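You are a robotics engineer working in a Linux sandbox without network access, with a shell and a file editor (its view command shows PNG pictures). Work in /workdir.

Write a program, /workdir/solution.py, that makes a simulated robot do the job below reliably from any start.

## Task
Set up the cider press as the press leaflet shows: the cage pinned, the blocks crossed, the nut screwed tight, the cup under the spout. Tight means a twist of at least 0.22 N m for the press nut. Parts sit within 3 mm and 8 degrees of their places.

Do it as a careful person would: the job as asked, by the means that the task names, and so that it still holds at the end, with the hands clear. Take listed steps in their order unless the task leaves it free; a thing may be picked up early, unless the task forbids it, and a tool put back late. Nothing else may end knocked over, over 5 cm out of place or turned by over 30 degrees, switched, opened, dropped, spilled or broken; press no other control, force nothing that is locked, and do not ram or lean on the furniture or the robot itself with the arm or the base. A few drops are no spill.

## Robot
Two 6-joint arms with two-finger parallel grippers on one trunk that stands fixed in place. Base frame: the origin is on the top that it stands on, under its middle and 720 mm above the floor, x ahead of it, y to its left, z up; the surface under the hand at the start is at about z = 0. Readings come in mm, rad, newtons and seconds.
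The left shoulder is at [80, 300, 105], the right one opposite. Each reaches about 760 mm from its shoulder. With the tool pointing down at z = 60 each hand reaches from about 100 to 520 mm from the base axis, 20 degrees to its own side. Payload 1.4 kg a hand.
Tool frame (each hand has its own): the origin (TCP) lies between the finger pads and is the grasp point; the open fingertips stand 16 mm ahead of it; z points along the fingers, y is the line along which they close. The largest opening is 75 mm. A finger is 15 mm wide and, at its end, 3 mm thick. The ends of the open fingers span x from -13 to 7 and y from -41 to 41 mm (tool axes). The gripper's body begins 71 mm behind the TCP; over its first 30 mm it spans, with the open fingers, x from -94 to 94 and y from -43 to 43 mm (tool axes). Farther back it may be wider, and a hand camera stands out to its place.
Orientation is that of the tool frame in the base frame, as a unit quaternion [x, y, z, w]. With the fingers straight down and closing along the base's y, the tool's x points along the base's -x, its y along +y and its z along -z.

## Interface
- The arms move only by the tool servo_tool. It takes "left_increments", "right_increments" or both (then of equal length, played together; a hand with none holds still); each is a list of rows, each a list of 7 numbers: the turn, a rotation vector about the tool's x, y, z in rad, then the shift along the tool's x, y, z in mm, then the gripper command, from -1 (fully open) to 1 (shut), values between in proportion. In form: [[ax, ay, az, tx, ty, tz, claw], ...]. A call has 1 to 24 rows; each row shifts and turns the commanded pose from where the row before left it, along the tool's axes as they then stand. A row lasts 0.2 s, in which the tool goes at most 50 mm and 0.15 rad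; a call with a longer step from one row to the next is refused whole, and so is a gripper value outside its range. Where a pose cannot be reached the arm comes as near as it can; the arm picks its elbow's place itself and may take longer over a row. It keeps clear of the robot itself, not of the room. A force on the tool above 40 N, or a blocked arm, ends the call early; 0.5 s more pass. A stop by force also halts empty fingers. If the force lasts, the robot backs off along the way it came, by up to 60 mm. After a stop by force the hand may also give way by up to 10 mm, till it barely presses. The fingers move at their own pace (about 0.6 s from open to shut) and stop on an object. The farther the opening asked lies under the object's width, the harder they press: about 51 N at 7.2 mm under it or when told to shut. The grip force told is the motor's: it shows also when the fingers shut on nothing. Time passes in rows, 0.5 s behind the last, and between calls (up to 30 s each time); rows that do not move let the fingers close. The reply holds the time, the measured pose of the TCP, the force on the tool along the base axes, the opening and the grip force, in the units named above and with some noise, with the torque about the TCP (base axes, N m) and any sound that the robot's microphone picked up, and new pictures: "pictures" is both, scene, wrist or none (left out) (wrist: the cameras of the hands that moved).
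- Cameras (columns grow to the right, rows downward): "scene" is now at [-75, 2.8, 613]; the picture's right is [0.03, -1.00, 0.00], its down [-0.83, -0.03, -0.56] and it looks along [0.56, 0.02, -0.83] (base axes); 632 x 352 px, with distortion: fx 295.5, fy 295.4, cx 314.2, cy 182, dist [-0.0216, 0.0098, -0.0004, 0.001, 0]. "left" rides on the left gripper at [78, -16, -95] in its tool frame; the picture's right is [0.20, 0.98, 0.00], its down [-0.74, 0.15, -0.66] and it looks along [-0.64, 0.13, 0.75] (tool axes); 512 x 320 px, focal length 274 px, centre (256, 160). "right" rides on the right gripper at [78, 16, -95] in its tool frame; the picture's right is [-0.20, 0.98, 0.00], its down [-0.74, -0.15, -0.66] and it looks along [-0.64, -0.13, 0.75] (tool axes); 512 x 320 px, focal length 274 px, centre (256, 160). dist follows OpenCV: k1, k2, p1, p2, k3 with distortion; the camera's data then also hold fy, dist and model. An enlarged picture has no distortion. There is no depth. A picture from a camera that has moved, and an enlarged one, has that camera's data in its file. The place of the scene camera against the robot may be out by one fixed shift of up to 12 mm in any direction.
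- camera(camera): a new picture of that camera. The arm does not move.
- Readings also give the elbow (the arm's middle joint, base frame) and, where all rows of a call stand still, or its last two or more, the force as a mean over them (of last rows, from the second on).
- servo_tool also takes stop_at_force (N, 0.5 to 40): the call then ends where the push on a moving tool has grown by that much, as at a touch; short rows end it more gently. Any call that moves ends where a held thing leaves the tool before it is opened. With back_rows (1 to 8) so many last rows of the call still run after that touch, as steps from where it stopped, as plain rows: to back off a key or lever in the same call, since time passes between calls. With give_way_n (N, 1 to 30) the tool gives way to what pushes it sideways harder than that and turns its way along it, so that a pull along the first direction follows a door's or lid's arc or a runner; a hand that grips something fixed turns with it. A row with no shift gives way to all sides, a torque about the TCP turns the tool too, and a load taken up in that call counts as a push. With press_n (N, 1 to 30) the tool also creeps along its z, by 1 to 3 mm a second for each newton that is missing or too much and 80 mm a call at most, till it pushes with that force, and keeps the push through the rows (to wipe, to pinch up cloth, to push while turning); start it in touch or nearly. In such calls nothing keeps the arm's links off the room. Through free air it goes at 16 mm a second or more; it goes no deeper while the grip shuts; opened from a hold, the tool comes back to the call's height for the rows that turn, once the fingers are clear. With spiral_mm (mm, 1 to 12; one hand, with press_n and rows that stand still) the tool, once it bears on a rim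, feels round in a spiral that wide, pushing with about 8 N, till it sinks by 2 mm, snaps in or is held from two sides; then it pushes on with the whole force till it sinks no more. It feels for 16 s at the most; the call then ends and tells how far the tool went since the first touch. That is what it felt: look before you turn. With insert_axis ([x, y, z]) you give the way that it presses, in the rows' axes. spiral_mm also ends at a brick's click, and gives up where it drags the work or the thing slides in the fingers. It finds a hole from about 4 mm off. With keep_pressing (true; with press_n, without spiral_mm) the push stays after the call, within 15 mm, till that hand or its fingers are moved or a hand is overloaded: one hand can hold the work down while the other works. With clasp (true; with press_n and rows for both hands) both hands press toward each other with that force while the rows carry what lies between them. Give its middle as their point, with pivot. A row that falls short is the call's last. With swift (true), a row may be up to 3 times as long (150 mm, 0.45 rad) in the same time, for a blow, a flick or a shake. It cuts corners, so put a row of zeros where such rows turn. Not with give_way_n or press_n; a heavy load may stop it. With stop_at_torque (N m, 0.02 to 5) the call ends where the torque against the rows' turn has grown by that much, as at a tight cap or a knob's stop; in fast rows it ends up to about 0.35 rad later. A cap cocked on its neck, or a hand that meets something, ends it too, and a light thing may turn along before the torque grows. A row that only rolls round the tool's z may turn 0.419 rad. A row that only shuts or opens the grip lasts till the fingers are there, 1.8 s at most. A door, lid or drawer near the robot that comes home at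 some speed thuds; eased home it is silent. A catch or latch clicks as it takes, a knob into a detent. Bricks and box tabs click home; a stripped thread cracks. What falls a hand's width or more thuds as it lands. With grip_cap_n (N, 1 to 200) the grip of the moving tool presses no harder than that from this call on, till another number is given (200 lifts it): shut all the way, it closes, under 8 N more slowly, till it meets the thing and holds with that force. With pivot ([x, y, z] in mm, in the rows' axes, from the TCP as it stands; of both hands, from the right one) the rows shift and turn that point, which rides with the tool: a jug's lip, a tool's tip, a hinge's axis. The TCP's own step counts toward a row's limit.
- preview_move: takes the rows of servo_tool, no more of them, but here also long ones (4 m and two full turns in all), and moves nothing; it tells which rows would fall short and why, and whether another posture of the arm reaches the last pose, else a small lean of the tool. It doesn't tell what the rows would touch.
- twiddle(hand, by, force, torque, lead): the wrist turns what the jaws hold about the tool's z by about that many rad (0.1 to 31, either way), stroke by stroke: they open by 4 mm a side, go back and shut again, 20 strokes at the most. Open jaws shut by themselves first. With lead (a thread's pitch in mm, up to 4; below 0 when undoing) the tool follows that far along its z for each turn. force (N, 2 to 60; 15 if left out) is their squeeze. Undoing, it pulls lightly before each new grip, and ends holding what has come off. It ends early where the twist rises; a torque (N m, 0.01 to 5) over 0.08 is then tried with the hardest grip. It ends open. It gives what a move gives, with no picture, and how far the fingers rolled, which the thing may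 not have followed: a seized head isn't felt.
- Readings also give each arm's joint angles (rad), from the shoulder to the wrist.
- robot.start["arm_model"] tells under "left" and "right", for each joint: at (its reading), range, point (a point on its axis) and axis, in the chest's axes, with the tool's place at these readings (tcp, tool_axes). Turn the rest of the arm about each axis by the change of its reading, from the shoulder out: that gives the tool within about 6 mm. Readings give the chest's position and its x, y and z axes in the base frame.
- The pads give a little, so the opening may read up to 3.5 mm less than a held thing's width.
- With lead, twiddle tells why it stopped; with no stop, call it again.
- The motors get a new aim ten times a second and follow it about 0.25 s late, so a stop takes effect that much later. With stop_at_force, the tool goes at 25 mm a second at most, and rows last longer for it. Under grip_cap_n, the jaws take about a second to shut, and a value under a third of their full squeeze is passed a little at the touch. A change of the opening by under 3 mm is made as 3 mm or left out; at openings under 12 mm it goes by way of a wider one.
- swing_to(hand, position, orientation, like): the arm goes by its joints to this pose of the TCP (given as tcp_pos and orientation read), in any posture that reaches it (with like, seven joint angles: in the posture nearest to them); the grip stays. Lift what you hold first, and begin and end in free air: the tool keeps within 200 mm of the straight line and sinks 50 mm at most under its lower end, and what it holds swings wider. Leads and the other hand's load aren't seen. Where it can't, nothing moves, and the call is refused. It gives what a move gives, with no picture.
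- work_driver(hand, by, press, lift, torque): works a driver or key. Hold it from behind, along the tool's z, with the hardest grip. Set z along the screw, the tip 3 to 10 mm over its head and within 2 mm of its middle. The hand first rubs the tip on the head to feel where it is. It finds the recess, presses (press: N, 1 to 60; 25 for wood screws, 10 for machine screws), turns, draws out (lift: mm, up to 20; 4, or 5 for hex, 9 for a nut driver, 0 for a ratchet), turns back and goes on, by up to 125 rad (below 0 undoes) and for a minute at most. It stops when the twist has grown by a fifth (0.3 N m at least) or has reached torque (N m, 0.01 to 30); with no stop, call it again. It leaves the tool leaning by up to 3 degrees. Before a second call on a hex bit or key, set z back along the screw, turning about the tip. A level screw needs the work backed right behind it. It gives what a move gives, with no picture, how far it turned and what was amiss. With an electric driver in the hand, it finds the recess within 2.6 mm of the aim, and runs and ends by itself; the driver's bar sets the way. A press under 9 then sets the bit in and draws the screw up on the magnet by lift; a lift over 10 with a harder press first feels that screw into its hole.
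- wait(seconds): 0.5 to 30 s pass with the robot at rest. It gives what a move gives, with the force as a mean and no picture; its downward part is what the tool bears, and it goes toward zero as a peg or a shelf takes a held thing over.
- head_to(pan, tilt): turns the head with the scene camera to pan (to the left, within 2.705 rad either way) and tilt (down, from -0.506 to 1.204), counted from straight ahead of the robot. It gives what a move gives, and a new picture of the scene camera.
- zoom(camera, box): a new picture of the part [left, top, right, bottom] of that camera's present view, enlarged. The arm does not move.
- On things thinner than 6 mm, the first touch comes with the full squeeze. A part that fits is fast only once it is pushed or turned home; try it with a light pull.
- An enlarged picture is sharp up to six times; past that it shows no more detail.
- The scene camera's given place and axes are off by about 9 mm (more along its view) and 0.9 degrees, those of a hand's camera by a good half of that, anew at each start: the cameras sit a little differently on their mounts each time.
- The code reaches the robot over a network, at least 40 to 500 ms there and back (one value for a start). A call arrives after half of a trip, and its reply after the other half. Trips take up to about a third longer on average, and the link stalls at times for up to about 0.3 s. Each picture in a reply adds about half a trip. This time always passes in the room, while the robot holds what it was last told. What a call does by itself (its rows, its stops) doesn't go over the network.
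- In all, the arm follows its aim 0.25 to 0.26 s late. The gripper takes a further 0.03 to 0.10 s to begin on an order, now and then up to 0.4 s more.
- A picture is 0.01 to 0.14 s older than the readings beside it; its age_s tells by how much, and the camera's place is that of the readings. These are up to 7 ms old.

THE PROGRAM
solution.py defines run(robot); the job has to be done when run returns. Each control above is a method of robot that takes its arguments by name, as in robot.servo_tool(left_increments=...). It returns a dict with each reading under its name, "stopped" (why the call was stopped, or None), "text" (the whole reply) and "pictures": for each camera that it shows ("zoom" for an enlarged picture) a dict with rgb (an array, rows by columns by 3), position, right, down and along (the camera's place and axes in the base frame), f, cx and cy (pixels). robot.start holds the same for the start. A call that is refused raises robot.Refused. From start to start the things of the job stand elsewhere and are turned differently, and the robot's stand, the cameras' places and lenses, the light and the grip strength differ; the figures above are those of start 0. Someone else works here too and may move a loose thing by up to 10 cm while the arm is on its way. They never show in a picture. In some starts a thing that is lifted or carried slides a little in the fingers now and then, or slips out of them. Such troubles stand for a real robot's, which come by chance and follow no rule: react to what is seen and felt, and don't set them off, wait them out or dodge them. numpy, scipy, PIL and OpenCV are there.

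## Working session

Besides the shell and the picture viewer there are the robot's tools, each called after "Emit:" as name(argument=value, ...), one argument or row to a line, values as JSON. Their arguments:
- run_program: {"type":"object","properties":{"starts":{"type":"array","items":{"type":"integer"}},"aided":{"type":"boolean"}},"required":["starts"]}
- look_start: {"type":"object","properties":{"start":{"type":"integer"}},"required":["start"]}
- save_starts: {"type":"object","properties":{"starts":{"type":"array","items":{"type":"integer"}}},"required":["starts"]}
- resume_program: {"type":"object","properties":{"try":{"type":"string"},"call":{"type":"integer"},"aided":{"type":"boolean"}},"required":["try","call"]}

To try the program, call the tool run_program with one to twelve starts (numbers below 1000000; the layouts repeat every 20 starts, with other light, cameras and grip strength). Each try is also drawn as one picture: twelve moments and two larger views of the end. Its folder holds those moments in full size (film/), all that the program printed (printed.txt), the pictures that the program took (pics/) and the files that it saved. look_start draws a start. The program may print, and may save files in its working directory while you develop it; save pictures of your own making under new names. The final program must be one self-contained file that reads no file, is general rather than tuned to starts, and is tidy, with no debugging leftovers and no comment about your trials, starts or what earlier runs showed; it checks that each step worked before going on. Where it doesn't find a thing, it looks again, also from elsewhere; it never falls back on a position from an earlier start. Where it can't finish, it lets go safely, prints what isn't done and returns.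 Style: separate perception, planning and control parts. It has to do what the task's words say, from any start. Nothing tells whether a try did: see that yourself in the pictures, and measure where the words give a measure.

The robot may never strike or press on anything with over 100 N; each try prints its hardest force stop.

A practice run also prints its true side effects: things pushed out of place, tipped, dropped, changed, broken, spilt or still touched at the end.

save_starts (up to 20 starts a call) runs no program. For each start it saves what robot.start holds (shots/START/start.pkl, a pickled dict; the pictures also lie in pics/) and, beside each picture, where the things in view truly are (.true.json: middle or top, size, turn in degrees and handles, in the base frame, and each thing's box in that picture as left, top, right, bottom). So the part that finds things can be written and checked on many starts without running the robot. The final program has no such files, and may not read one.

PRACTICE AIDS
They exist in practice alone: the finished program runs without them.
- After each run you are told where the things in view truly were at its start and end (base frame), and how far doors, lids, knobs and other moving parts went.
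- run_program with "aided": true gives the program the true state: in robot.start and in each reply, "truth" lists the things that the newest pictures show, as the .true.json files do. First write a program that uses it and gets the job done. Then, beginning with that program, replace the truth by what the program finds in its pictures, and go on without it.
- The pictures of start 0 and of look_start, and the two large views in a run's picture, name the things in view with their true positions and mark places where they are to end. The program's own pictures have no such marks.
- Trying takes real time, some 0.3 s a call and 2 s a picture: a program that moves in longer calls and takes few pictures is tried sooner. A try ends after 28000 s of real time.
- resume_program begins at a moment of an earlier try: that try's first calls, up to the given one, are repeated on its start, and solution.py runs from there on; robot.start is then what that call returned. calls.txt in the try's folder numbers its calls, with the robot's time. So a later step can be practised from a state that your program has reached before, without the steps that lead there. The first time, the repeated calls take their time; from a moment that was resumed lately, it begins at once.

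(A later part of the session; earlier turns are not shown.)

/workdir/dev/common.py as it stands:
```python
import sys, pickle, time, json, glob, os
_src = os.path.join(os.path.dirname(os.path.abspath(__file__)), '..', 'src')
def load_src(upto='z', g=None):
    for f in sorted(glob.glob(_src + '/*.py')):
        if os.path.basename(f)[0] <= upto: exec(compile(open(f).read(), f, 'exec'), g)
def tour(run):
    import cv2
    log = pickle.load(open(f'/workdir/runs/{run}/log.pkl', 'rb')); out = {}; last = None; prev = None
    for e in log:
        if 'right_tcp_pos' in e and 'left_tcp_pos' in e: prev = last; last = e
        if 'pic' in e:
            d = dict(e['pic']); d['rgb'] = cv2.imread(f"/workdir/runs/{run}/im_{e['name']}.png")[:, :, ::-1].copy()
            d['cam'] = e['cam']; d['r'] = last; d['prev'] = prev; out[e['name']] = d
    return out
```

```bash
cd /workdir && cat src/d_search.py; cat dev/look.py | tail -22; cat dev/perc.py | head -60
```

```text
# ======================================================================================
# Perception: searching the table for a shape
# ======================================================================================

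TEMPLATE_POINTS, EDGE_LEVELS = 42, 6


@functools.lru_cache(None)
def template(shape, direction):
    """Points on the edges that show from a direction, about the shape's centre, and the edges' directions."""
    toward = unit(direction)
    eye_at = shape.centre + 700 * toward
    shown, outline = shown_edges(shape, eye_at)
    along = (shape.b - shape.a)[shown]
    lengths = np.linalg.norm(np.cross(along, toward), axis=1) * (shape.weight * np.where(outline, 1, 0.6))[shown]
    k, share = spread_over(lengths, lengths.sum() / 160)
    points = shape.a[shown[k]] + share[:, None] * along[k]
    seen = np.nonzero(~shape.solids.hide(points, eye_at, -0.6))[0]
    chosen = seen[np.linspace(0, len(seen) - 1, TEMPLATE_POINTS).astype(int)]
    return points[chosen] - shape.centre, along[k[chosen]]


class TopView:
    """A picture's edges, laid on level planes over a box of a floor; arrays are indexed by x, then y."""

    def __init__(self, picture, eye, box, cell, contrast, floor):
        self.picture, self.eye, self.cell, self.box, self.floor = picture, eye, cell, np.array(box, float), floor
        self.eye_at = eye[:3, 3] - floor * UP
        self.cells = ((self.box[1] - self.box[0]) / cell).astype(int) + 1
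        self.rim = 52 if cell < 4 else 40
        corner, size = self.box[0] - self.rim * cell, self.cells + 2 * self.rim
        heights = np.arange(0, min(45 * cell, 0.55 * self.eye_at[2]) + cell, cell)
        spots = corner + cell * np.arange(size.max())[:, None]
        spots = [self.eye_at[:2] + (spots - self.eye_at[:2]) * self.eye_at[2] / (self.eye_at[2] - z) for z in heights]
        ends = np.array([s[n, [0, 1]] for s in (spots[0], spots[-1]) for n in (0, size - 1)])
        origin, fine = np.maximum(ends.min(0), corner - 200), cell / 2
        self.size = tuple(((np.minimum(ends.max(0), corner + size * cell + 200) - origin) / fine).astype(int)[::-1])
        self.index = [[np.round((s[:size[a], a] - origin[a]) / fine).astype(int) for a in (0, 1)] for s in spots]
        lens = np.array([[picture.f, 0, picture.middle[0]], [0, picture.f, picture.middle[1]], [0, 0, 1]])
        self.to_picture = lens @ eye[:3, :3].T @ np.column_stack([[0, fine, 0], [fine, 0, 0], [*origin, 0] - self.eye_at])
        blur = 0.3 * fine * picture.f / norm([*self.box.mean(0), 0] - self.eye_at)
        flat = self.flattened(cv2.GaussianBlur(picture.channels, (0, 0), blur), cv2.BORDER_REPLICATE)
        maps = [np.clip(m * EDGE_LEVELS / 0.85 + 1.2, 0, EDGE_LEVELS).astype(np.uint8) for m in edge_maps(flat, 2, contrast)]
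        self.layers = np.array([[m.take(i, 0, mode="clip").take(k, 1, mode="clip") for m in maps] for i, k in self.index])

    def flattened(self, image, border):
        return cv2.warpPerspective(image, self.to_picture, self.size, borderMode=border,
                                   flags=cv2.WARP_INVERSE_MAP | cv2.INTER_LINEAR)

    def erase(self, solids):
        """Lets what these solids cover in the picture count neither for nor against a shape."""
        free = np.ones((self.picture.height, self.picture.width), np.uint8)
        for pixels, depth in zip(*self.picture.project(self.eye, solids.corners)):
            if depth.min() > 20:
                outline = cv2.convexHull(pixels.astype(np.int32))
                cv2.fillConvexPoly(free, outline, 0)
                cv2.polylines(free, [outline], True, 0, 5)
        free = self.flattened(free, cv2.BORDER_CONSTANT)
        for layer, (i, k) in zip(self.layers, self.index):
            keep = free.take(i, 0, mode="clip").take(k, 1, mode="clip")
            layer *= keep
            layer += 2 - 2 * keep

    def search(self, shape, turns, count):
        """The likeliest few poses of a shape that touches the floor in one of these orientations."""
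        heights = [-((shape.hull - shape.centre) @ R[2]).min() for R in turns]
        tiles = np.ceil(self.cells * self.cell / max(0.42 * self.eye_at[2], 100)).astype(int)
        cuts = [np.linspace(0, cells, n + 1).astype(int) for cells, n in zip(self.cells, tiles)]
        found = []
        for (i0, i1), (k0, k1) in itertools.product(*(zip(c, c[1:]) for c in cuts)):
            windows = np.lib.stride_tricks.sliding_window_view(self.layers, (i1 - i0, k1 - k0), (2, 3))
            middle = self.box[0] + self.cell * np.array([i0 + i1, k0 + k1]) / 2
            for R, z in zip(turns, heights):
                toward = unit(self.eye_at - [*middle, z])
                points, along = (v @ R.T for v in template(shape, tuple(np.round(4 * toward @ R))))
                along = along[:, :2] - along[:, 2:] * toward[:2] / toward[2]
                i, k = np.round(points[:, :2] / self.cell).astype(int).clip(-self.rim, self.rim).T + self.rim
                layer = np.round((points[:, 2] + z) / self.cell).astype(int).clip(0, len(windows) - 1)
                score = windows[layer, sectors(along * [1, -1]), i + i0, k + k0].sum(0, dtype=np.uint8)
                for value, k, i in peaks(score, 1 if len(turns) > 3 else 3, 4):
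                    found.append((value, np.array([*(self.box[0] + self.cell * np.array([i + i0, k + k0])), z]), R))
        poses = []
        for _, centre, R in sorted(found, key=lambda f: -f[0])[:60 * count]:
            T = pose(centre + self.floor * UP - R @ shape.centre, R)
            moves = [np.linalg.norm(apply(T - other, shape.hull), axis=1).max() for other in poses]
            if min(moves, default=np.inf) > 0.17 * shape.radius + 8 and sum(m < shape.radius for m in moves) < 3:
                poses.append(T)
            if len(poses) == count:
                break
        return poses


@functools.lru_cache(None)
def orientations(kind, tilted):
    """The ways that a thing of this kind may stand: level, or tilted by a board's edge."""
    fineness = kind.cell * (3.2 if tilted else 2.2) / kind.shape.levers[2]
    count = math.ceil(2 * np.pi / kind.folds / fineness) if kind.folds else 1
    yaws = [rz(2 * np.pi * n / count / max(kind.folds, 1)) for n in range(count)]
    if not tilted:
        return [R for R in yaws if kind is not LEAFLET or R[0, 0] > 0.5]
    rings = round(kind.lean / max(0.14, 5 / kind.shape.radius))
    return [rot(kind.lean * ring / (rings + 0.3) * rz(a)[0]) @ R for ring in range(1, rings + 1)
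            for a in np.arange(6 * ring) * np.pi / (3 * ring) for R in yaws]


@functools.lru_cache(None)
def fallen_orientations(kind):
    """The ways that a thing of this kind may lie after a fall."""
    count = math.ceil(2 * np.pi * kind.shape.radius / (2.6 * kind.cell))
    leans = [np.eye(3)] + [rot(0.22 * rz(a)[0]) for a in np.arange(4) * np.pi / 2]
    return [rz(2 * np.pi * n / count) @ lean @ facing_down(down) for down in kind.falls for lean in leans for n in range(count)]


def variances(shift, turn):
    return np.diag(np.concatenate([np.broadcast_to(shift, 3), np.broadcast_to(turn, 3)]) ** 2.0)


def about(centre, cov):
    """The covariance of a pose's twist, from that of a twist about a point of it."""
    A = adjoint(pose(centre))
    return A @ cov @ A.T


def sighting_cov(shape, T, eye, across, along, turn):
    """A covariance that is wide along the line of sight."""
    ray = unit(apply(inv(T), eye[:3, 3]) - shape.centre)
    cov = variances(across, turn)
    cov[:3, :3] += along ** 2 * np.outer(ray, ray)
    return about(shape.centre, cov)


class Finder:
    """Searches one picture for things that lie within a box, on floors at these heights."""

    def __init__(self, picture, eye, box, blockers, floors=(0,)):
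        self.picture, self.eye, self.box, self.floors = picture, eye, box, floors
        self.blockers, self.views = list(blockers), {}

    def view(self, kind, floor):
        key = (kind.cell, kind.contrast, floor)
        if key not in self.views:
            self.views[key] = TopView(self.picture, self.eye, self.box, *key)
            self.views[key].erase(Solids.joined([solids for solids, _ in self.blockers]))
        return self.views[key]

    def explain(self, solids):
        self.blockers.append((solids, -0.3))
        for view in self.views.values():
            view.erase(solids)

    def fit(self, kind, T):
        """The fit near a pose, with its evidence: the match, lowered where little shows or the colour is wrong."""
        turn = 0.02 + 3.5 / kind.shape.radius if kind in PARTS else [0.01, 0.01, 0.03]
        cov = sighting_cov(kind.shape, T, self.eye, 3 if kind in PARTS else 5, 12, turn)
        fit = Fit(kind.shape, T, self.picture, self.eye, cov, self.blockers, shifts=False)
        fit.evidence = fit.score * min(1.0, 0.5 + 0.75 * fit.seen * min(1.0, fit.samples.framed + 0.3))
        if fit.match and kind.colour and not kind.colour(*fit.samples.tint(self.picture)):
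            fit.evidence *= 0.7
        if kind.lean:
            fit.evidence -= min(0.07 * (tilt(fit.pose) / kind.lean) ** 2, 0.08)
        return fit

    def mark(self, kind, T):
        return mark_shows(kind, T, self.picture, self.eye, self.blockers)

    def best(self, kind, known, tilted, fallen):
        """The best fit of a kind, apart from those at the known places."""
        fit = self.best_of(kind, known, orientations(kind, False))
        if tilted and kind.lean and fit.evidence < 0.68:
            fit = max(fit, self.best_of(kind, known, orientations(kind, True)), key=lambda f: f.evidence)
        fits = [fit]
        if fallen and kind.falls:
            fits.append(self.best_of(kind, known, fallen_orientations(kind)))
        elif kind in BOARDS:
            fits += [self.fit(kind, fit.pose @ pose(R=rz(n * np.pi / 2))) for n in (1, 2, 3)]
        elif kind is PRESS:
            turned = [fit.pose @ pose(R=rz(a)) for a in np.radians(np.arange(0, 360, 2))]
            fits = [self.fit(kind, max(turned, key=lambda T: self.mark(kind, T)))]
        return max(fits, key=lambda f: f.evidence)

    def best_of(self, kind, known, turns):
        count = 14 if kind in BOARDS or len(turns) > 300 else 7
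        fits = [self.fit(kind, T) for floor in self.floors for T in self.view(kind, floor).search(kind.shape, turns, count)]
        for fit, place in itertools.product(fits, known):
            centre = apply(fit.pose, kind.shape.centre)
            if norm(np.cross(unit(centre - self.eye[:3, 3]), place - centre)) < 14:
                fit.evidence = 0.0
        return max(fits, key=lambda f: f.evidence)
"""look.py RUN calls..: montage of pictures with the LOGGED estimate drawn in (fast). SC, COLS, MOST env; a call 'sN' shows the survey ending at N"""
from perc import *
run=sys.argv[1]; R=Replay(run); ims=[]
for a in sys.argv[2:]:
    i=int(a.lstrip('s')); c,d=list(R.reply(i)['pictures'].items())[0]
    P=merged_picture([R.reply(k)['pictures']['zoom'] for k in range(i-6,i+1)]) if a[0]=='s' else Picture(d,'scene' if c=='zoom' else c)
    e=[e for e in R.EV if 'op' in e and e['call']<=i][-1]; eye=e.get('eye') if e['call']==i else None
    th=[(BY[r[0]].shape,r[1]) for r in e['after'] if not r[3] or os.environ.get('LOST')]
    sc=float(os.environ.get('SC',1.25))*(0.7 if a[0]=='s' else 1)
    im=overlay(None,P,sc,th,eye if eye is not None else P.told,int(os.environ.get('MOST',130)) if eye is not None else 0)
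    cv2.putText(im,a,(3,16),0,0.6,(0,255,255),2); ims.append(im)
montage(ims,int(os.environ.get('COLS',2)))
"""perc.py RUN from to [show calls..]: replays a try's perception with the present source and compares it with the truth.
   LOGGED=1: draws the logged estimate instead (fast)"""
from show import *
from replay import Replay
import cv2
def overlay(W,P,sc=2,things=None,eye=None,most=130):
    im=cv2.resize(P.rgb[:,:,::-1],None,fx=sc,fy=sc,interpolation=cv2.INTER_CUBIC); im=np.clip((im/255.)**0.6*280,0,255).astype('u1')
    if not most: return im
    th=things or [(t.shape,W.pose(t)) for t in W.things if not t.lost]; eye=W.eye(P) if eye is None else eye
    rb=Watcher.robot_blockers(type('o',(),{'world':W}),P) if W else []
    if W and P.camera!='scene': th.append((fingers_shape(W.gap[P.camera]),W.tool(P.camera)))
    for k,(sh,T) in enumerate(th):
        own=isinstance(sh,Group)
        s=Samples(sh,T,P,eye,[(o.solids.at(X),-0.3) for o,X in th if X is not T]+([] if own else rb),most=most)
        for p in s.pixels: cv2.circle(im,tuple(np.round((p+0.5)*sc*4-2).astype(int)),4,(255,255,0) if own else (0,255,0),-1,cv2.LINE_AA,2)
    return im
def montage(ims,cols,out='/workdir/tmp/m.png'):
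    H=max(i.shape[0] for i in ims);Wd=max(i.shape[1] for i in ims)
    ims=[cv2.copyMakeBorder(i,0,H-i.shape[0],0,Wd-i.shape[1],0) for i in ims]
    while len(ims)%cols: ims.append(np.zeros_like(ims[0]))
    if os.path.exists(out): os.remove(out)
    cv2.imwrite(out,np.vstack([np.hstack(ims[i:i+cols]) for i in range(0,len(ims),cols)]))
def replay(run,upto=10**9,each=None,before=None):
    R=Replay(run); OPS={}
    for e in R.EV:
        if 'op' in e: OPS.setdefault(e['call'],[]).append(e)
    W=World(R.start); V=Watcher(R,W); S=type('S',(),{})(); S.W,S.V,S.R,S.P=W,V,R,None
    def match(rec):
        n,T,h=rec[:3]; c=apply(T,BY[n].shape.centre); ts=[t for t in W.things if t.kind.name==n and t.hand==h]
        t=min(ts,key=lambda t:norm(W.centre(t)-c),default=None)
        return t if t and norm(W.centre(t)-c)<45 else None
    def unpack(x,M):
        if isinstance(x,dict) and 'thing' in x: return None if x['thing'] is None else M[x['thing']]
        if isinstance(x,dict) and 'picture' in x: return S.P
        if isinstance(x,list): return [y for y in (unpack(y,M) for y in x) if y is not None]
        return tuple(unpack(y,M) for y in x) if isinstance(x,tuple) else x
    zooms=[]; V.table_picture=lambda: merged_picture(zooms[-7:]); last=[]
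    for i,(n,kw,r) in enumerate(R.LOG):
        if i>upto: break
        if 'refused' in r: continue
        if i and 'clock' in r: W.take(r)
        S.i,S.reply=i,r
        if n in('camera','zoom','head_to'):
            c,d=list(R.reply(i)['pictures'].items())[0]
            if n=='head_to': V.scene=d
            elif n=='zoom': zooms=zooms[-7:]+[d]; S.P=Picture(d,'scene')
            else: S.P=Picture(d,c); W.take_picture(S.P)
        for o in OPS.get(i,[]):
            M=[match(rec) for rec in o['before']]
            if len(o['before'])<len(last):
                for rec in last:
                    if not any(b[0]==rec[0] and norm((b[1]-rec[1])[:3,3])<1 for b in o['before']) and match(rec) and match(rec) not in M: W.things.remove(match(rec))
            last=o['after']; V.fallen={BY[k] for k in o['fallen']}
            for t,rec in zip(M,o['before']):
                if t: t.fitted,t.turns=rec[4:6]
            if i==0: h=list(SIDE)[OPS[0].index(o) if OPS[0][0] is o else 1]; S.P=Picture(R.start['pictures'][h],h)
            args=unpack(o['args'],M); S.focus=args[1] if o['op']=='observe' and len(args)>1 else []
            if args and args[0] is None: print(i,'no thing for',o['op']); continue
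            if o['op'] in('turn_frame','attach'):
                t=args[0]; T=o['before'][M.index(t)][1]
```

```bash
cd /workdir/dev && export OMP_NUM_THREADS=1 && SC=1 COLS=1 python3 look.py 020_start92 s397 2>&1 | tail -3; python3 -c "
from PIL import Image
im=Image.open('/workdir/tmp/m.png'); print(im.size)"
```

```text
(503, 279)
```

```bash
cd /workdir/dev && export OMP_NUM_THREADS=1 && SC=2 COLS=2 python3 look.py 020_start92 s397 && cp /workdir/tmp/m.png /workdir/tmp/m92.png; SC=2 COLS=2 python3 look.py 020_start85 s531 && cp /workdir/tmp/m.png /workdir/tmp/m85.png; SC=2 COLS=2 python3 look.py 020_start99 s568 && cp /workdir/tmp/m.png /workdir/tmp/m99.png; python3 -c "
from PIL import Image
ims=[Image.open('/workdir/tmp/m%d.png'%k) for k in (92,85,99)]; ims=[i.crop((0,0,i.width//2,i.height)) for i in ims]; print([i.size for i in ims])
W=Image.new('RGB',(ims[0].width,sum(i.height for i in ims))); y=0
for i in ims: W.paste(i,(0,y)); y+=i.height
W.save('/workdir/tmp/m.png')"; python3 show.py 020_start92 388 404 | cut -c1-150
```

```text
[(1005, 559), (1012, 561), (984, 547)]
388 t502 r n6 d39.8 (230.2 -317.9 98.3) F(-0 -1 -0) g38.2 
389 t506 r n15 d356.1 (374.0 -298.2 393.4) F(0 1 -1) g38.2 
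390 zoom 
391 zoom 
392 zoom 
393 zoom 
394 zoom 
395 zoom 
396 zoom 
 396>review 
397 zoom 
 397>do near upper block
 397>look_again block
 397>look_for block
398 zoom 
399 zoom 
400 zoom 
401 zoom 
402 zoom 
403 zoom 
404 zoom  
 404!do no block is found within reach
 404>recover 
 404>withdraw left
 404>withdraw right
```

View /workdir/tmp/m.png

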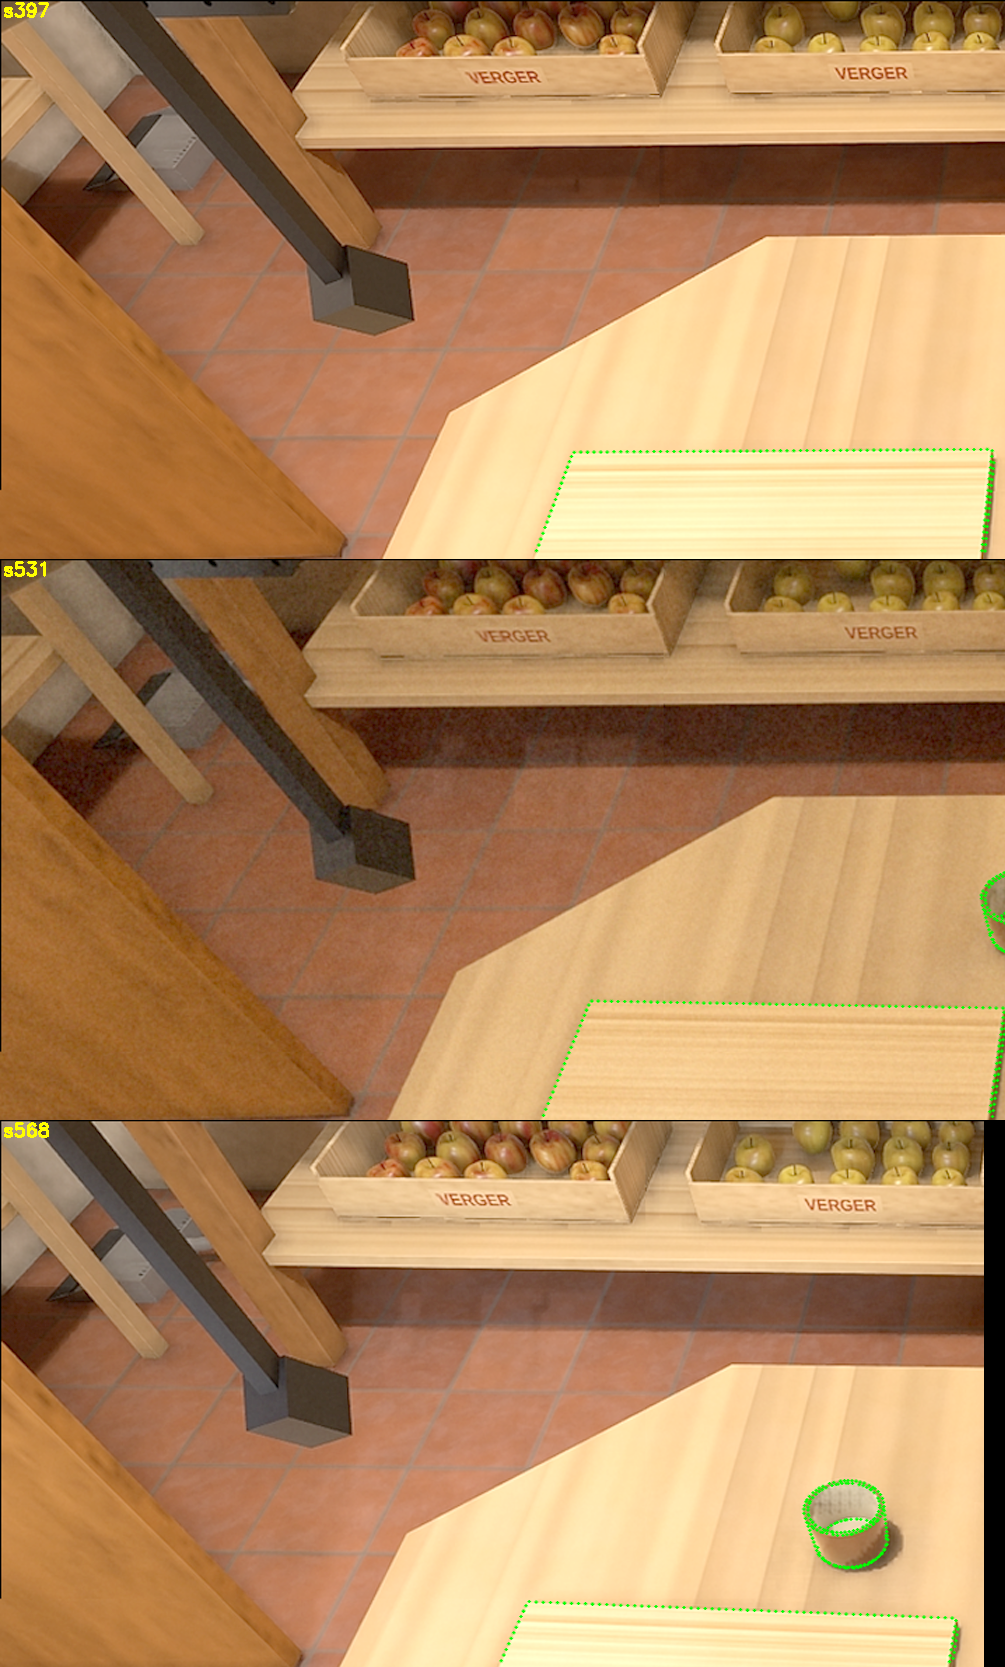

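```bash
cd /workdir/dev && export OMP_NUM_THREADS=1 && SC=1.6 COLS=1 python3 look.py 020_start92 s396 && cp /workdir/tmp/m.png /workdir/tmp/m92.png; python3 show.py 020_start85 512 531 | grep -v "zoom $" | cut -c1-110 | head -20; SC=1.6 COLS=1 python3 look.py 020_start85 s519 && cp /workdir/tmp/m.png /workdir/tmp/m85.png; SC=1.6 COLS=1 python3 look.py 020_start99 s575 && cp /workdir/tmp/m.png /workdir/tmp/m99.png; python3 -c "
from PIL import Image
ims=[Image.open('/workdir/tmp/m%d.png'%k) for k in (92,85,99)]; print([i.size for i in ims]); ims=[i.crop((i.width//2,int(i.height*.15),i.width,int(i.height*.9))) for i in ims]
W=Image.new('RGB',(ims[0].width*2,ims[0].height*2))
for k,i in enumerate(ims): W.paste(i,(k%2*ims[0].width,k//2*ims[0].height))
W.save('/workdir/tmp/m.png'); print(W.size)"
```

```text
512 zoom  
 512>do near upper block
 512>look_again block
 512>look_for block
520 t664 r n14 d409.2 (314.7 -478.4 81.2) F(2 -2 2) g74.9 
521 camera bloc (1.1 -3.2 -1.5) t2/0
 521!do no block is found within reach
 521>recover 
 521>withdraw left
 521>withdraw right
522 t671 r n6 d39.9 (313.6 -478.0 115.5) F(0 2 -1) g74.9 
523 t674 r n14 d371.5 (362.4 -299.3 413.4) F(2 3 6) g74.9 
 530>review 
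 531>do near upper block
 531>look_again block
 531>look_for block

[(2064, 1147), (1824, 1014), (1991, 1107)]
(2064, 1720)
```

View /workdir/tmp/m.png

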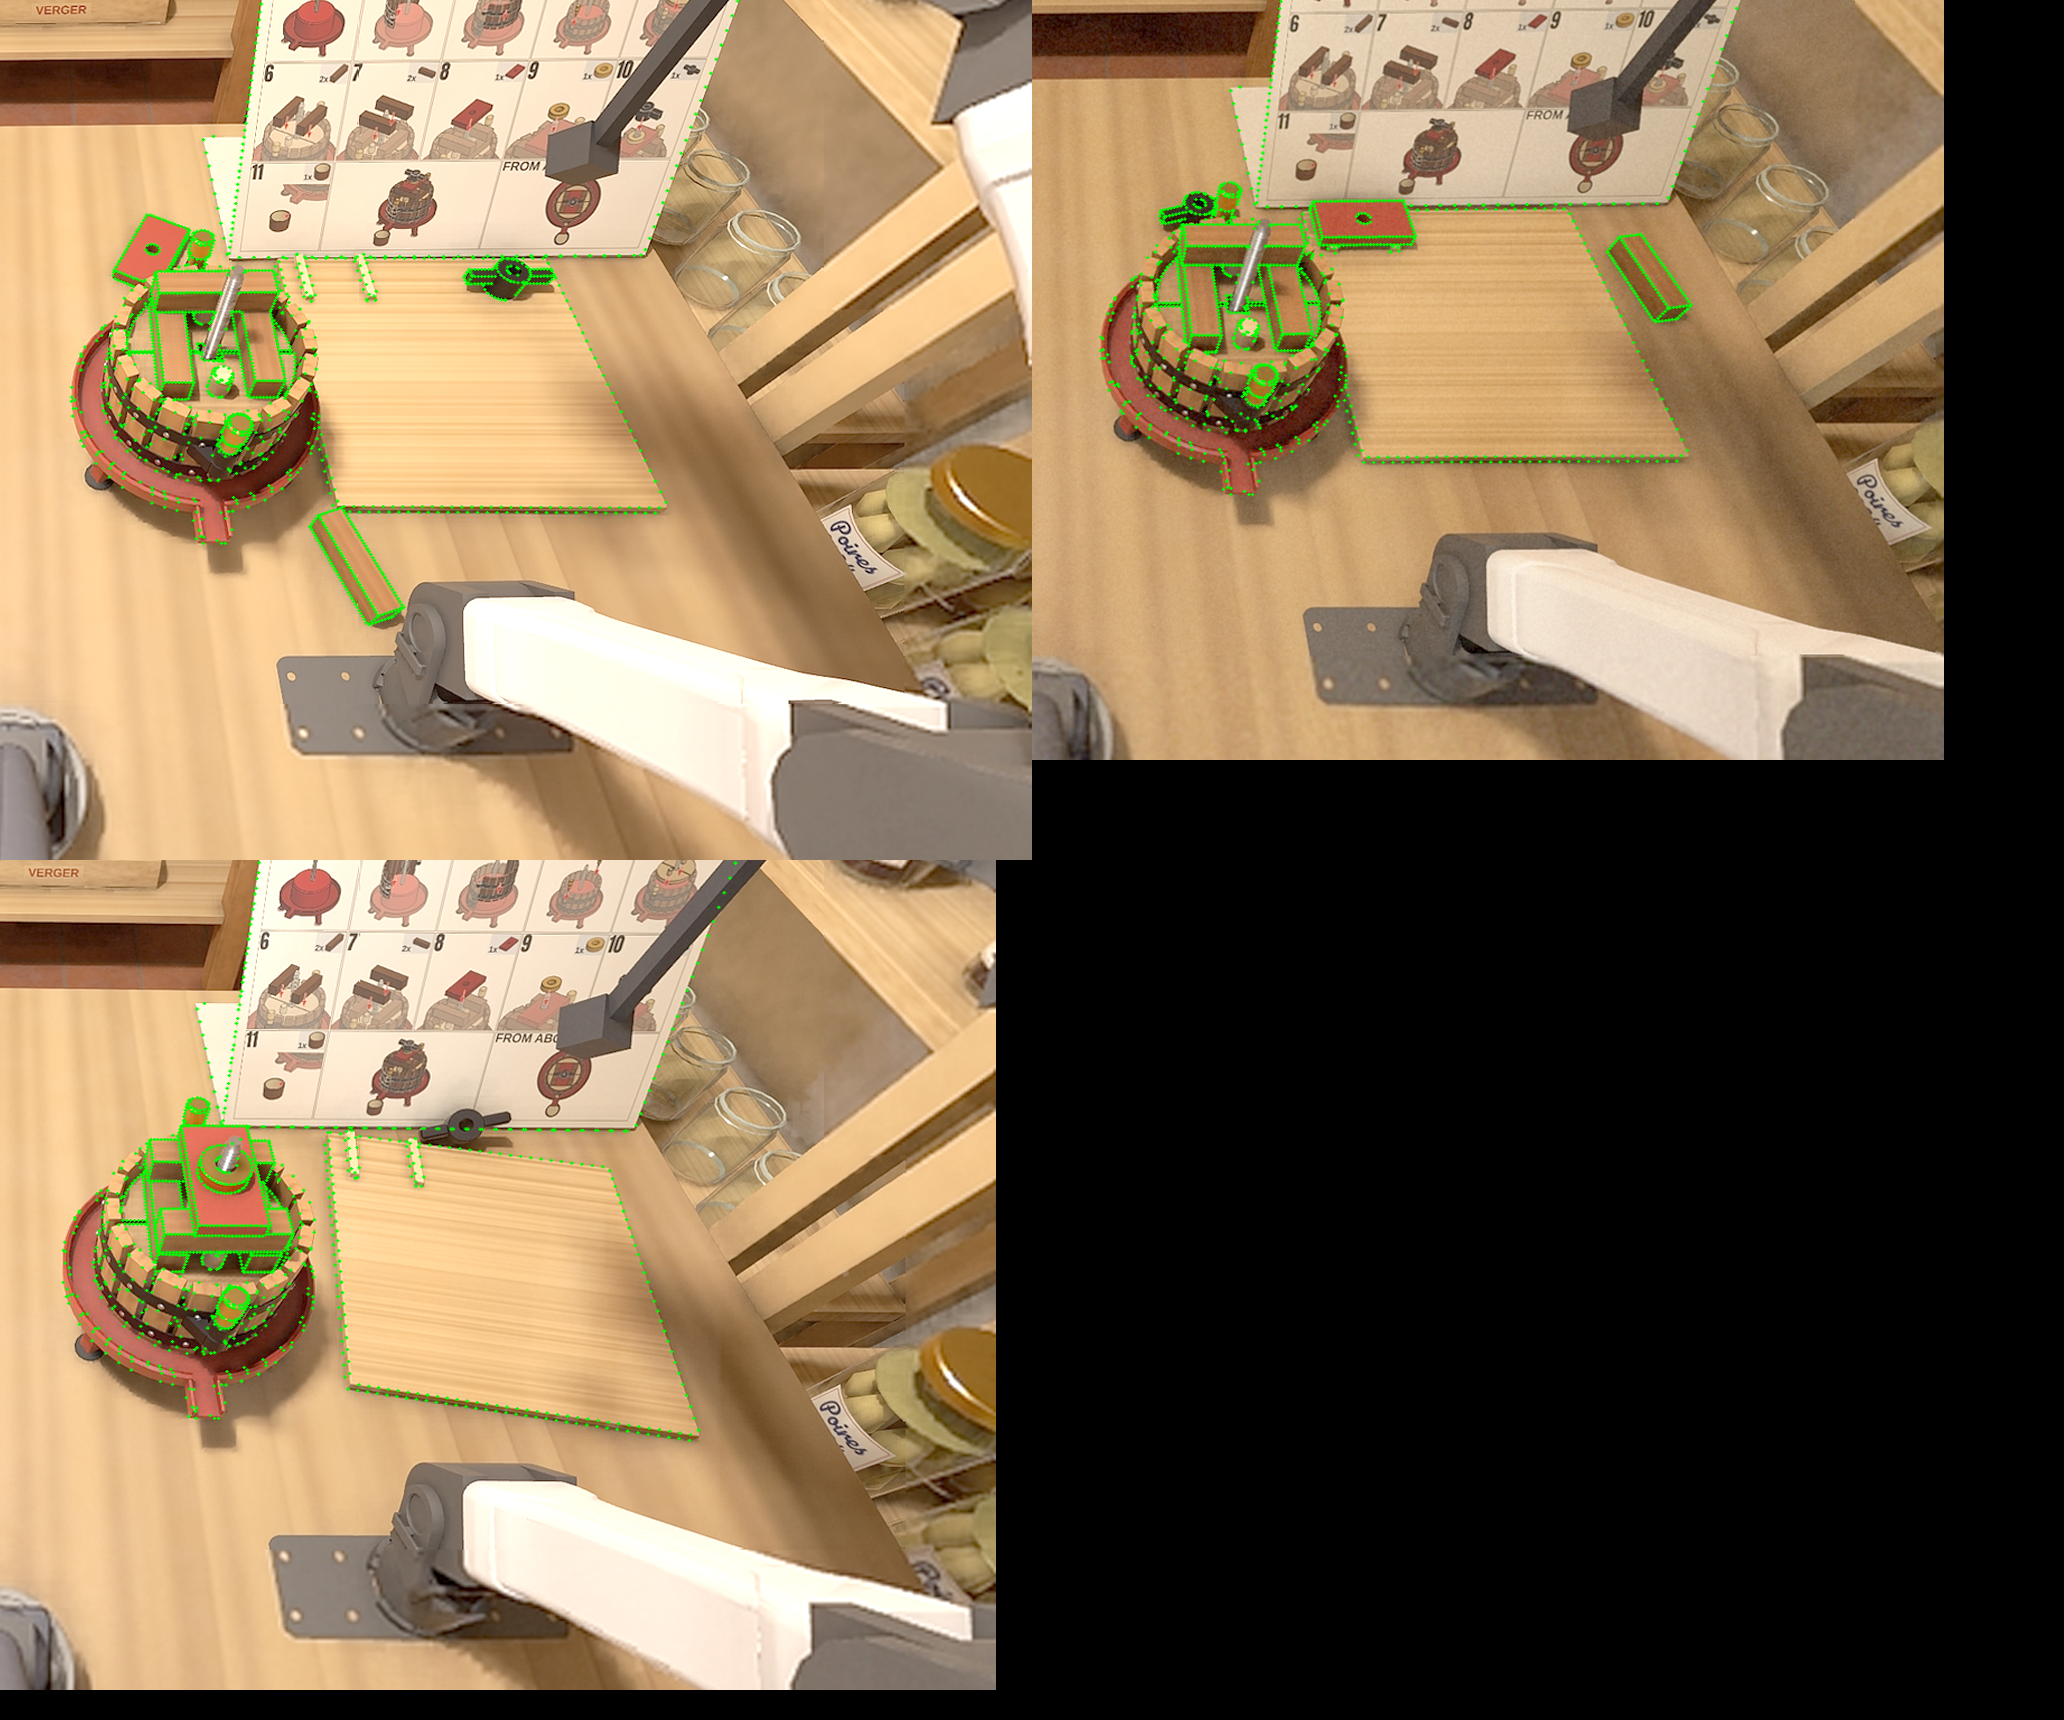

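```bash
cd /workdir && sed -n '1,/^class Site/p' src/g_plan.py | cut -c1-170
```

```text
# ======================================================================================
# Planning: grips, places and routes
# ======================================================================================

PARK = np.array([0.0, -0.55, 1.65, 0.65, np.pi / 2, 0.0])
PICK_ROOM, RELEASE_ROOM = 16, 6  # how much wider than the thing the fingers open
USUAL_ROOM, SCANT_ROOM = -1.0, -3.0  # the least free room, less the solids' slack
USUAL_LEAN, RIGHTING_LEAN, ANY_LEAN = 48, 66, 156  # of a grip, in degrees; the last two serve for what does not stand level
LEAST_DIP = 0.38  # the sine of the angle by which the fingers point down
FACE_HOLDS = {NUT: ((0, 8, 12.75), 25.5), LID: ((0, 54, 5.55), 11.1)}  # one pad on the top and one under the foot
HUB, STIR_RADIUS, FINGERTIP = 31, 32.0, np.array([1.3, 0.0, TIP])


class Trouble(Exception):
    """A step did not go as planned."""


def room_solids():
    """The table top and the shelves beside it."""
    s = Shape()
    s.brick((-300, 900), (-900, 900), (-200, 0), slack=-2.5)
    s.brick((-300, 900), (-900, -650), (0, 900))
    return Solids.joined([s.finish().solids, STAND])


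ROOM = room_solids()


def turns(count):
    return [pose(R=rz(2 * np.pi * n / count)) for n in range(count)]


def spins(kind):
    """The turns after which a thing is the same for the hand."""
    return turns(kind.folds or 24)


def upright(T):
    return tilt(T) < 0.8


class Grip:
    """A way to hold a thing: the tool's pose in the thing's frame, and the width between the pads."""

    def __init__(self, tool, width, cost=0.0):
        self.tool, self.width, self.cost = tool, width, cost

    def opening(self, room):
        return min(round(self.width + room), 75)


def holds(kind):
    """Where the pads may take a thing: (point, heading of the fingers' flat side, width, cost)."""
    if kind in HALVES:
        return [((70.26 * math.cos(a), 70.26 * math.sin(a), 85 - depth), a + side, 10, 0.7 * (a - np.pi / 2) ** 2 + 3 / depth)
                for a in np.radians(np.arange(10, 180, 20)) for side in (np.pi / 2, -np.pi / 2) for depth in (8, 11)]
    if kind is LID:
        return [((0, KNOB_Y, 21.5), heading(T), 15, 0) for T in turns(48)]
    if kind is BLOCK:
        return [((x, 0, z), 0, 22, (x / 45) ** 2 + z / 30) for x in range(-36, 37, 6) for z in (13, 16.5)]
    if kind is PLATE:
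        return [((x, 0, 6.5), 0, 48, (x / 30) ** 2) for x in (0, 10, -10, 20, -20, 30, -30, 38, -38)]
    if kind is NUT:
        return ([((0, 0, 15), yaw, HUB, yaw ** 2) for yaw in (0, 0.25, -0.25, 0.5)]
                + [((x, 0, 16), 0, 9.6, 1.0) for x in (31, -31)])
    height, width = {PIN: (62, 17), WASHER: (5.5, 35), CUP: (27, 56)}[kind]
    return [((0, 0, height), 0, width, 0)]


@functools.lru_cache(None)
def grips(kind, most):
    """The grips on a kind of thing that lean by at most so many degrees."""
    found, leans = [], np.radians(np.arange(-most, most + 1, 3 if kind is LID else 6))
    for ((x, y, z), yaw, width, cost), lean in itertools.product(holds(kind), leans):
        under_pad = 5.7 * abs(math.sin(lean)) + 4 * math.cos(lean)
        tool = tool_pose([x, y, max(z, under_pad + 1.2)], yaw, lean) @ pose(-PAD)
        if gripper_solids("left", width + 1).at(tool).gap_to(kind.shape.solids, 2) > -1.6:
            found.append(Grip(tool, width, cost + (lean - 0.1) ** 2))
    if kind in HALVES and most == ANY_LEAN:
        found += [Grip(pose([0, 0, 85], ry(np.pi)) @ grip.tool, grip.width, grip.cost + 0.3) for grip in found]
    if kind in FACE_HOLDS and most == ANY_LEAN:
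        point, width = FACE_HOLDS[kind]
        found += [Grip(pose(point, rx(-np.pi / 2)) @ tool_pose([0, 0, 0], yaw, lean) @ pose(-PAD), width, lean ** 2)
                  for yaw in (0, np.pi) for lean in np.radians(np.arange(-48, 49, 8))]
    return found


def swung(q, angle):
    """The posture with the whole arm swung up about the shoulder."""
    return np.maximum(q - [0, angle, 0, 0, 0, 0], np.minimum(JOINT_LOW + 0.6, q))


def raised(hand, q, height):
    """The posture with the pads straight above where they are. Higher up, the tool has to lean outward for that."""
    frames = link_frames(hand, q)
    pads, across = frames[-1] @ pose(PAD), frames[0][:3, 1]
    for lean, room in ((0, 0.15), (height / 800, 0.1), (height / 400, 0.03)):
        higher = inverse(hand, pose(pads[:3, 3] + height * UP, rot(-across * lean) @ pads[:3, :3]) @ pose(-PAD))
        if joint_room(higher) > min(room, joint_room(q) - 0.02):
            return higher
    return swung(q, height / 350)


def near_pose(T, grip):
    """From here the open hand goes straight to a grip on a thing at this pose."""
    tool, away = T @ grip.tool, 1.2 * UP - np.sign(grip.tool[2, 2]) * T[:3, 2]
    return shifted(tool, 24 * unit(away - (away @ tool[:3, 1]) * tool[:3, 1]))


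def posture_cost(q):
    room = joint_room(q)
    if room < 0.01 or abs(q[4] - np.pi / 2) > 1.1:
        return np.inf
    return (12 * max(0.25 - room, 0) ** 2 + 350 * max(0.11 - room, 0) ** 2
            + 0.15 * (q[4] - np.pi / 2) ** 2 + 0.03 * q[5] ** 2 + 0.6 * max(1.1 - q[2], 0) + 4 * max(q[0] - 1.4, 0))


def own_room(hand, q, front):
    """The free room between an arm's links and the solids that ride with its tool."""
    frames = link_frames(hand, q)
    links, front = [link.at(F) for link, F in zip(LINKS[:3], frames)], front.at(frames[-1])
    return min(front.gap_to(link, 20) + spare for link, spare in zip(links, (1, 10, -2)))


def pointing(hand, point, turn, lean):
    """The tool's pose with the shut fingers' tip at a point, leaning away from the shoulder but for a turn."""
    return tool_pose(point, math.atan2(point[1] - 300 * SIDE[hand], point[0] - 60) + turn, lean) @ pose(-FINGERTIP)


def stirring(nut, R, angle):
    """The tool's pose with the shut fingers' tip on the circle of the nut's wings, just under them."""
    return pose(nut[:3, 3] + rz(angle) @ [STIR_RADIUS, 0, 10] - R @ FINGERTIP, R)


class Site:
```

```bash
cd /workdir && sed -n '/^class Planner/,/def stir(/p' src/g_plan.py | cut -c1-170
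```

```text
class Planner:
    REGRIP_COST = 1.6

    def __init__(self, world):
        self.world, self.shunned, self.least_room = world, [], USUAL_ROOM

    def posture(self, hand, tool):
        """The joints' readings at a tool pose, as their ends go by those; None beyond the arm's length."""
        q = inverse(hand, tool)
        return None if q is None or q[2] < FOREARM_BEND + 0.25 else self.world.joints_to_read(hand, tool)

    def effort(self, hand, tool):
        return posture_cost(self.posture(hand, tool))

    def reluctance(self, hand, tool):
        """The extra cost of a tool pose like those at which something has gone wrong."""
        twists = [twist_between(T, tool) for other, T in self.shunned if other == hand and norm((T - tool)[:3, 3]) < 35]
        return sum(2.0 for twist in twists if norm(twist[3:]) < 0.25)

    def parked(self, hand):
        return abs(self.world.joints(hand) - PARK).max() < 0.12

    def obstacles(self, hand, apart=(), parked=True):
        """What an arm has to keep clear of. The other arm counts as parked, or else as it stands."""
        world, other = self.world, next(h for h in SIDE if h != hand)
        parts = [ROOM] + ([arm_solids(other, PARK)] if parked else [world.robot_solids([other])])
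        for thing in world.things:
            if thing not in apart and not thing.hand:
                solids = world.solids(thing)
                solids.slack = solids.slack - 2.5 * (thing.kind in BOARDS)
                parts.append(solids)
        return Solids.joined(parts)

    def clearance(self, hand, q, gap, obstacles, load=None, most=30.0):
        """The free room round an arm and its load, which is given in tool axes. The arm keeps clear of its own links by
        its readings, so room toward them goes by those, and counts fivefold."""
        frames = link_frames(hand, q)
        front = Solids.joined([gripper_solids(hand, gap), load]) if load else gripper_solids(hand, gap)
        links = Solids.joined([link.at(F) for link, F in zip(LINKS[1:], frames[1:])])
        own = own_room(hand, self.world.joints_to_read(hand, frames[-1]), front)
        return min(front.at(frames[-1]).gap_to(obstacles, most), links.gap_to(obstacles, most), max(own, 5 * own - 24))

    def passable(self, hand, tools, gap, obstacles, least=2.0):
        return all(self.effort(hand, T) < 1.5 and self.clearance(hand, inverse(hand, T), gap, obstacles, most=8) > least
                   for T in tools)

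    def hover_pose(self, hand, near, gap, obstacles):
        """A little way back from a near pose, where the hand's camera has a good view; that pose if there is no room."""
        q = inverse(hand, near)
        for T in () if q is None else (near @ pose([0, 0, -42]), forward(hand, raised(hand, q, 38)), near @ pose([0, 0, -20])):
            if joint_room(self.posture(hand, T)) > 0.04 and self.clearance(hand, inverse(hand, T), gap, obstacles, most=7) > 6:
                return T
        return near

    # ---- bringing things from place to place

    def lift(self, kind, T):
        """The shifts by which a thing leaves a place on the table or in a holder, the farthest first."""
        return [55 * T[:3, 2], 36 * T[:3, 2], 15 * T[:3, 2]] if kind is PIN and upright(T) else [30 * UP]

    def pick_site(self, thing, way=None, ahead=()):
        T = self.world.pose(thing)
        return Site(self, thing, lambda: T, self.lift(thing.kind, T) if way is None else way, PICK_ROOM, ahead=ahead)

    def spot_site(self, thing, spot, room=PICK_ROOM, ahead=()):
        return Site(self, thing, lambda: spot, self.lift(thing.kind, spot), room, ahead=ahead)

    def spots(self, thing, down=None):
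        """Free and level places where a thing may be put down, upright or with another of its directions down: a few
        for each heading. An upright pin needs a holder."""
        world, shape, lying = self.world, thing.shape, down is not None
        others = Solids.joined([STAND] + [world.solids(t) for t in world.things if t is not thing and t.kind not in BOARDS])
        if thing.kind is PIN and not lying:
            holders = [world.pose(board) @ pose([*at, BOARD_TOP]) for board in world.of_kind(CAGE_BOARD) for at in PIN_HOLDERS]
            yield from (T for T in holders if shape.solids.at(T).gap_to(others) > 5)
            return
        grid = np.array([[x, y, 0.0] for x in range(150, 500, 25) for y in range(-450, 451, 25)])
        stance = pose(R=facing_down(down) if lying else None)
        stance = shifted(stance, -apply(stance, shape.centre) * [1, 1, 0] - apply(stance, shape.hull)[:, 2].min() * UP)
        foot = shape.skin[apply(stance, shape.skin)[:, 2] < 5][::3]
        regions = ([290, 40, 0], 3), ([250, -330, 0], 5), (world.centre(thing) * [1, 1, 0], 6)
        room = 30 if lying else 15
        for turn in turns(12)[:12 if lying else 12 // (thing.kind.folds or 12)]:
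            taken = []
            for middle, count in regions if len(world.of_kind(*BOARDS)) == 2 else regions[:1]:
                for point in grid[np.argsort(np.linalg.norm(grid - middle, axis=1))[:200]]:
                    if len(taken) < count and all(norm(point - other) > 60 for other in taken):
                        T = shifted(turn @ stance, point)
                        if shape.solids.at(shifted(T, 5 * UP)).gap_to(others, room + 1) > room:
                            heights = np.array([world.ground(apply(T, foot) + 10 * spin[:3, 0]) for spin in turns(4)])
                            if np.ptp(heights) < 2.5:
                                taken.append(point)
                                yield shifted(T, heights.mean() * UP)

    def choices(self, thing):
        most = USUAL_LEAN if tilt(self.world.pose(thing)) < 0.35 else RIGHTING_LEAN
        return [(hand, grip) for hand in SIDE for grip in grips(thing.kind, most)]

    def taking(self, pick, limit=np.inf):
        """The best way just to take a thing; None if there is none."""
        return next((Transfer(*found, pick) for found in cheapest([pick], self.choices(pick.thing), limit)), None)

    def transfer(self, pick, place, ahead=()):
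        """The best way to bring a thing to a site, with a stop on the table if need be; None if there is none.
        If solids are ahead, it always stops, where they will leave it within reach."""
        thing, choices = pick.thing, self.choices(pick.thing)
        best = None if ahead else next((Transfer(*found, pick) for found in cheapest([place, pick], choices)), None)
        if best and (thing.kind is PIN or best.cost < self.REGRIP_COST + 1):
            return best
        firsts, seconds = ([found for hand in SIDE for found in cheapest([site], [c for c in choices if c[0] == hand], count=14)]
                           for site in (pick, place))
        for spot in self.spots(thing) if firsts and seconds else ():
            limit = (best.cost if best else np.inf) - self.REGRIP_COST
            site = self.spot_site(thing, spot, ahead=ahead)
            for later, _, _ in cheapest([site, place], [f[1:] for f in seconds], limit - min(f[0] for f in firsts)):
                for cost, hand, grip in cheapest([site, pick], [f[1:] for f in firsts], limit - later):
                    best = Transfer(cost + later + self.REGRIP_COST, hand, grip, pick, spot)
        return best

    def layings(self, pick, down):
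        """Ways to take a fallen thing and to let it go with one of its directions down, as (cost, hand, grip, site)."""
        thing, downs = pick.thing, np.array([spin[:3, :3] @ unit(down) for spin in pick.spins])
        usable = [grip for grip in grips(thing.kind, ANY_LEAN) if (downs @ grip.tool[:3, 2]).max() > LEAST_DIP]
        firsts = [found[1:] for hand in SIDE for found in cheapest([pick], [(hand, grip) for grip in usable], count=20)]
        for site in (self.spot_site(thing, spot) for spot in self.spots(thing, down)) if firsts else ():
            yield from ((*found, site) for found in cheapest([site, pick], firsts))

    def tipping(self, pick):
        """How to let a fallen thing go so that it tips toward upright; None if there is no way."""
        for down in pick.thing.kind.tips:
            found = sorted(self.layings(pick, down), key=lambda f: f[0]) if -down[2] > pick.goal()[2, 2] + 0.4 else ()
            for cost, hand, grip, site in found:
                return Transfer(cost + 2 * self.REGRIP_COST, hand, grip, pick, site.goal())

    def turning_round(self, pick, place):
        """How to lay a fallen thing down elsewhere so that a transfer suits it; None if there is no way."""
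        found = [(cost + later[0], hand, grip, site) for cost, hand, grip, site in self.layings(pick, -pick.goal()[2, :3])
                 for later in cheapest([site], self.choices(pick.thing))]
        return next((Transfer(cost + 2 * self.REGRIP_COST, hand, grip, pick, site.goal())
                     for cost, hand, grip, site in sorted(found, key=lambda f: f[0])[:20]
                     if self.transfer(site, place) or self.tipping(site)), None)

    def bringing(self, pick, place):
        """The first move of the best way to bring a thing to a site; None if there is none."""
        plan = self.transfer(pick, place)
        if upright(pick.goal()) or (plan and plan.cost < 6):
            return plan
        plans = [plan, self.tipping(pick)]
        return min(filter(None, plans), key=lambda p: p.cost) if any(plans) else self.turning_round(pick, place)

    def aside(self, thing, grip, preferred=()):
        """A site where a held thing can be put down; None if there is none."""
        sites = (self.spot_site(thing, spot, RELEASE_ROOM) for spot in itertools.chain(preferred, self.spots(thing)))
        return next((site for site in sites if site.best(thing.hand, grip)[0] < 4), None)

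    def slid(self, thing, shift):
        """A thing's pose when it lies level after a shift along the table."""
        T = self.world.pose(thing)
        ground = np.median(self.world.ground(apply(T, thing.shape.skin) + shift))
        return pose([*(self.world.centre(thing) + shift)[:2], ground], rz(heading(T)))

    def slides(self, thing):
        """The shifts along the table that bring a thing within easy reach, the handiest first."""
        world, T, shape = self.world, self.world.pose(thing), thing.shape
        centre, floor = world.centre(thing), np.quantile(world.ground(apply(T, shape.skin)), 0.7)
        others = Solids.joined([STAND] + [world.solids(t) for t in world.things if t is not thing and t.kind not in BOARDS])
        for shift in sorted((length * turn[:3, 0] for length in (60, 110) for turn in turns(12)),
                            key=lambda shift: norm((centre + shift)[:2] - [400, 20]) + 0.7 * norm(shift)):
            grounds = [world.ground(apply(T, shape.skin) + share * shift) for share in (0.6, 1)]
            path = [shape.solids.at(shifted(T, share * shift + 2 * UP)).gap_to(others) for share in (0.3, 0.6, 1)]
            if np.max(grounds) < floor + 4 and np.ptp(grounds[1]) < 2 and min(path) > 5:
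                if cheapest([self.spot_site(thing, self.slid(thing, shift))], self.choices(thing), 2.5):
                    yield shift

    def drag(self, thing):
        """For a thing with a hole that no grip reaches: the hand, its pose with a fingertip in that hole, and the shift
        that brings the thing within reach; None if there is none."""
        hole, shifts = apply(self.world.pose(thing), 2 * thing.shape.centre) - 3 * UP, list(self.slides(thing))
        obstacles = {hand: self.obstacles(hand, [thing]) for hand in SIDE}
        tools = [(hand, pointing(hand, hole, turn, lean)) for lean in (0.4, 0.55, 0.25, 0.7, -0.3, -0.5, -0.65)
                 for turn in (0, 0.3, -0.3, 0.6, -0.6, 0.9, -0.9, 1.2, -1.2) for hand in SIDE]
        for least in (6, 2, self.least_room):
            fitting = [(hand, T) for hand, T in tools if self.passable(hand, [T, shifted(T, 20 * UP)], 0, obstacles[hand], least)]
            for shift, (hand, T) in itertools.product(shifts, sorted(fitting, key=lambda f: self.reluctance(*f))):
                if self.passable(hand, [shifted(T, s) for s in (shift / 2, shift, shift + 20 * UP)], 0, obstacles[hand], least):
                    return hand, T, shift

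    # ---- turning the nut

    def stir(self, nut):
```

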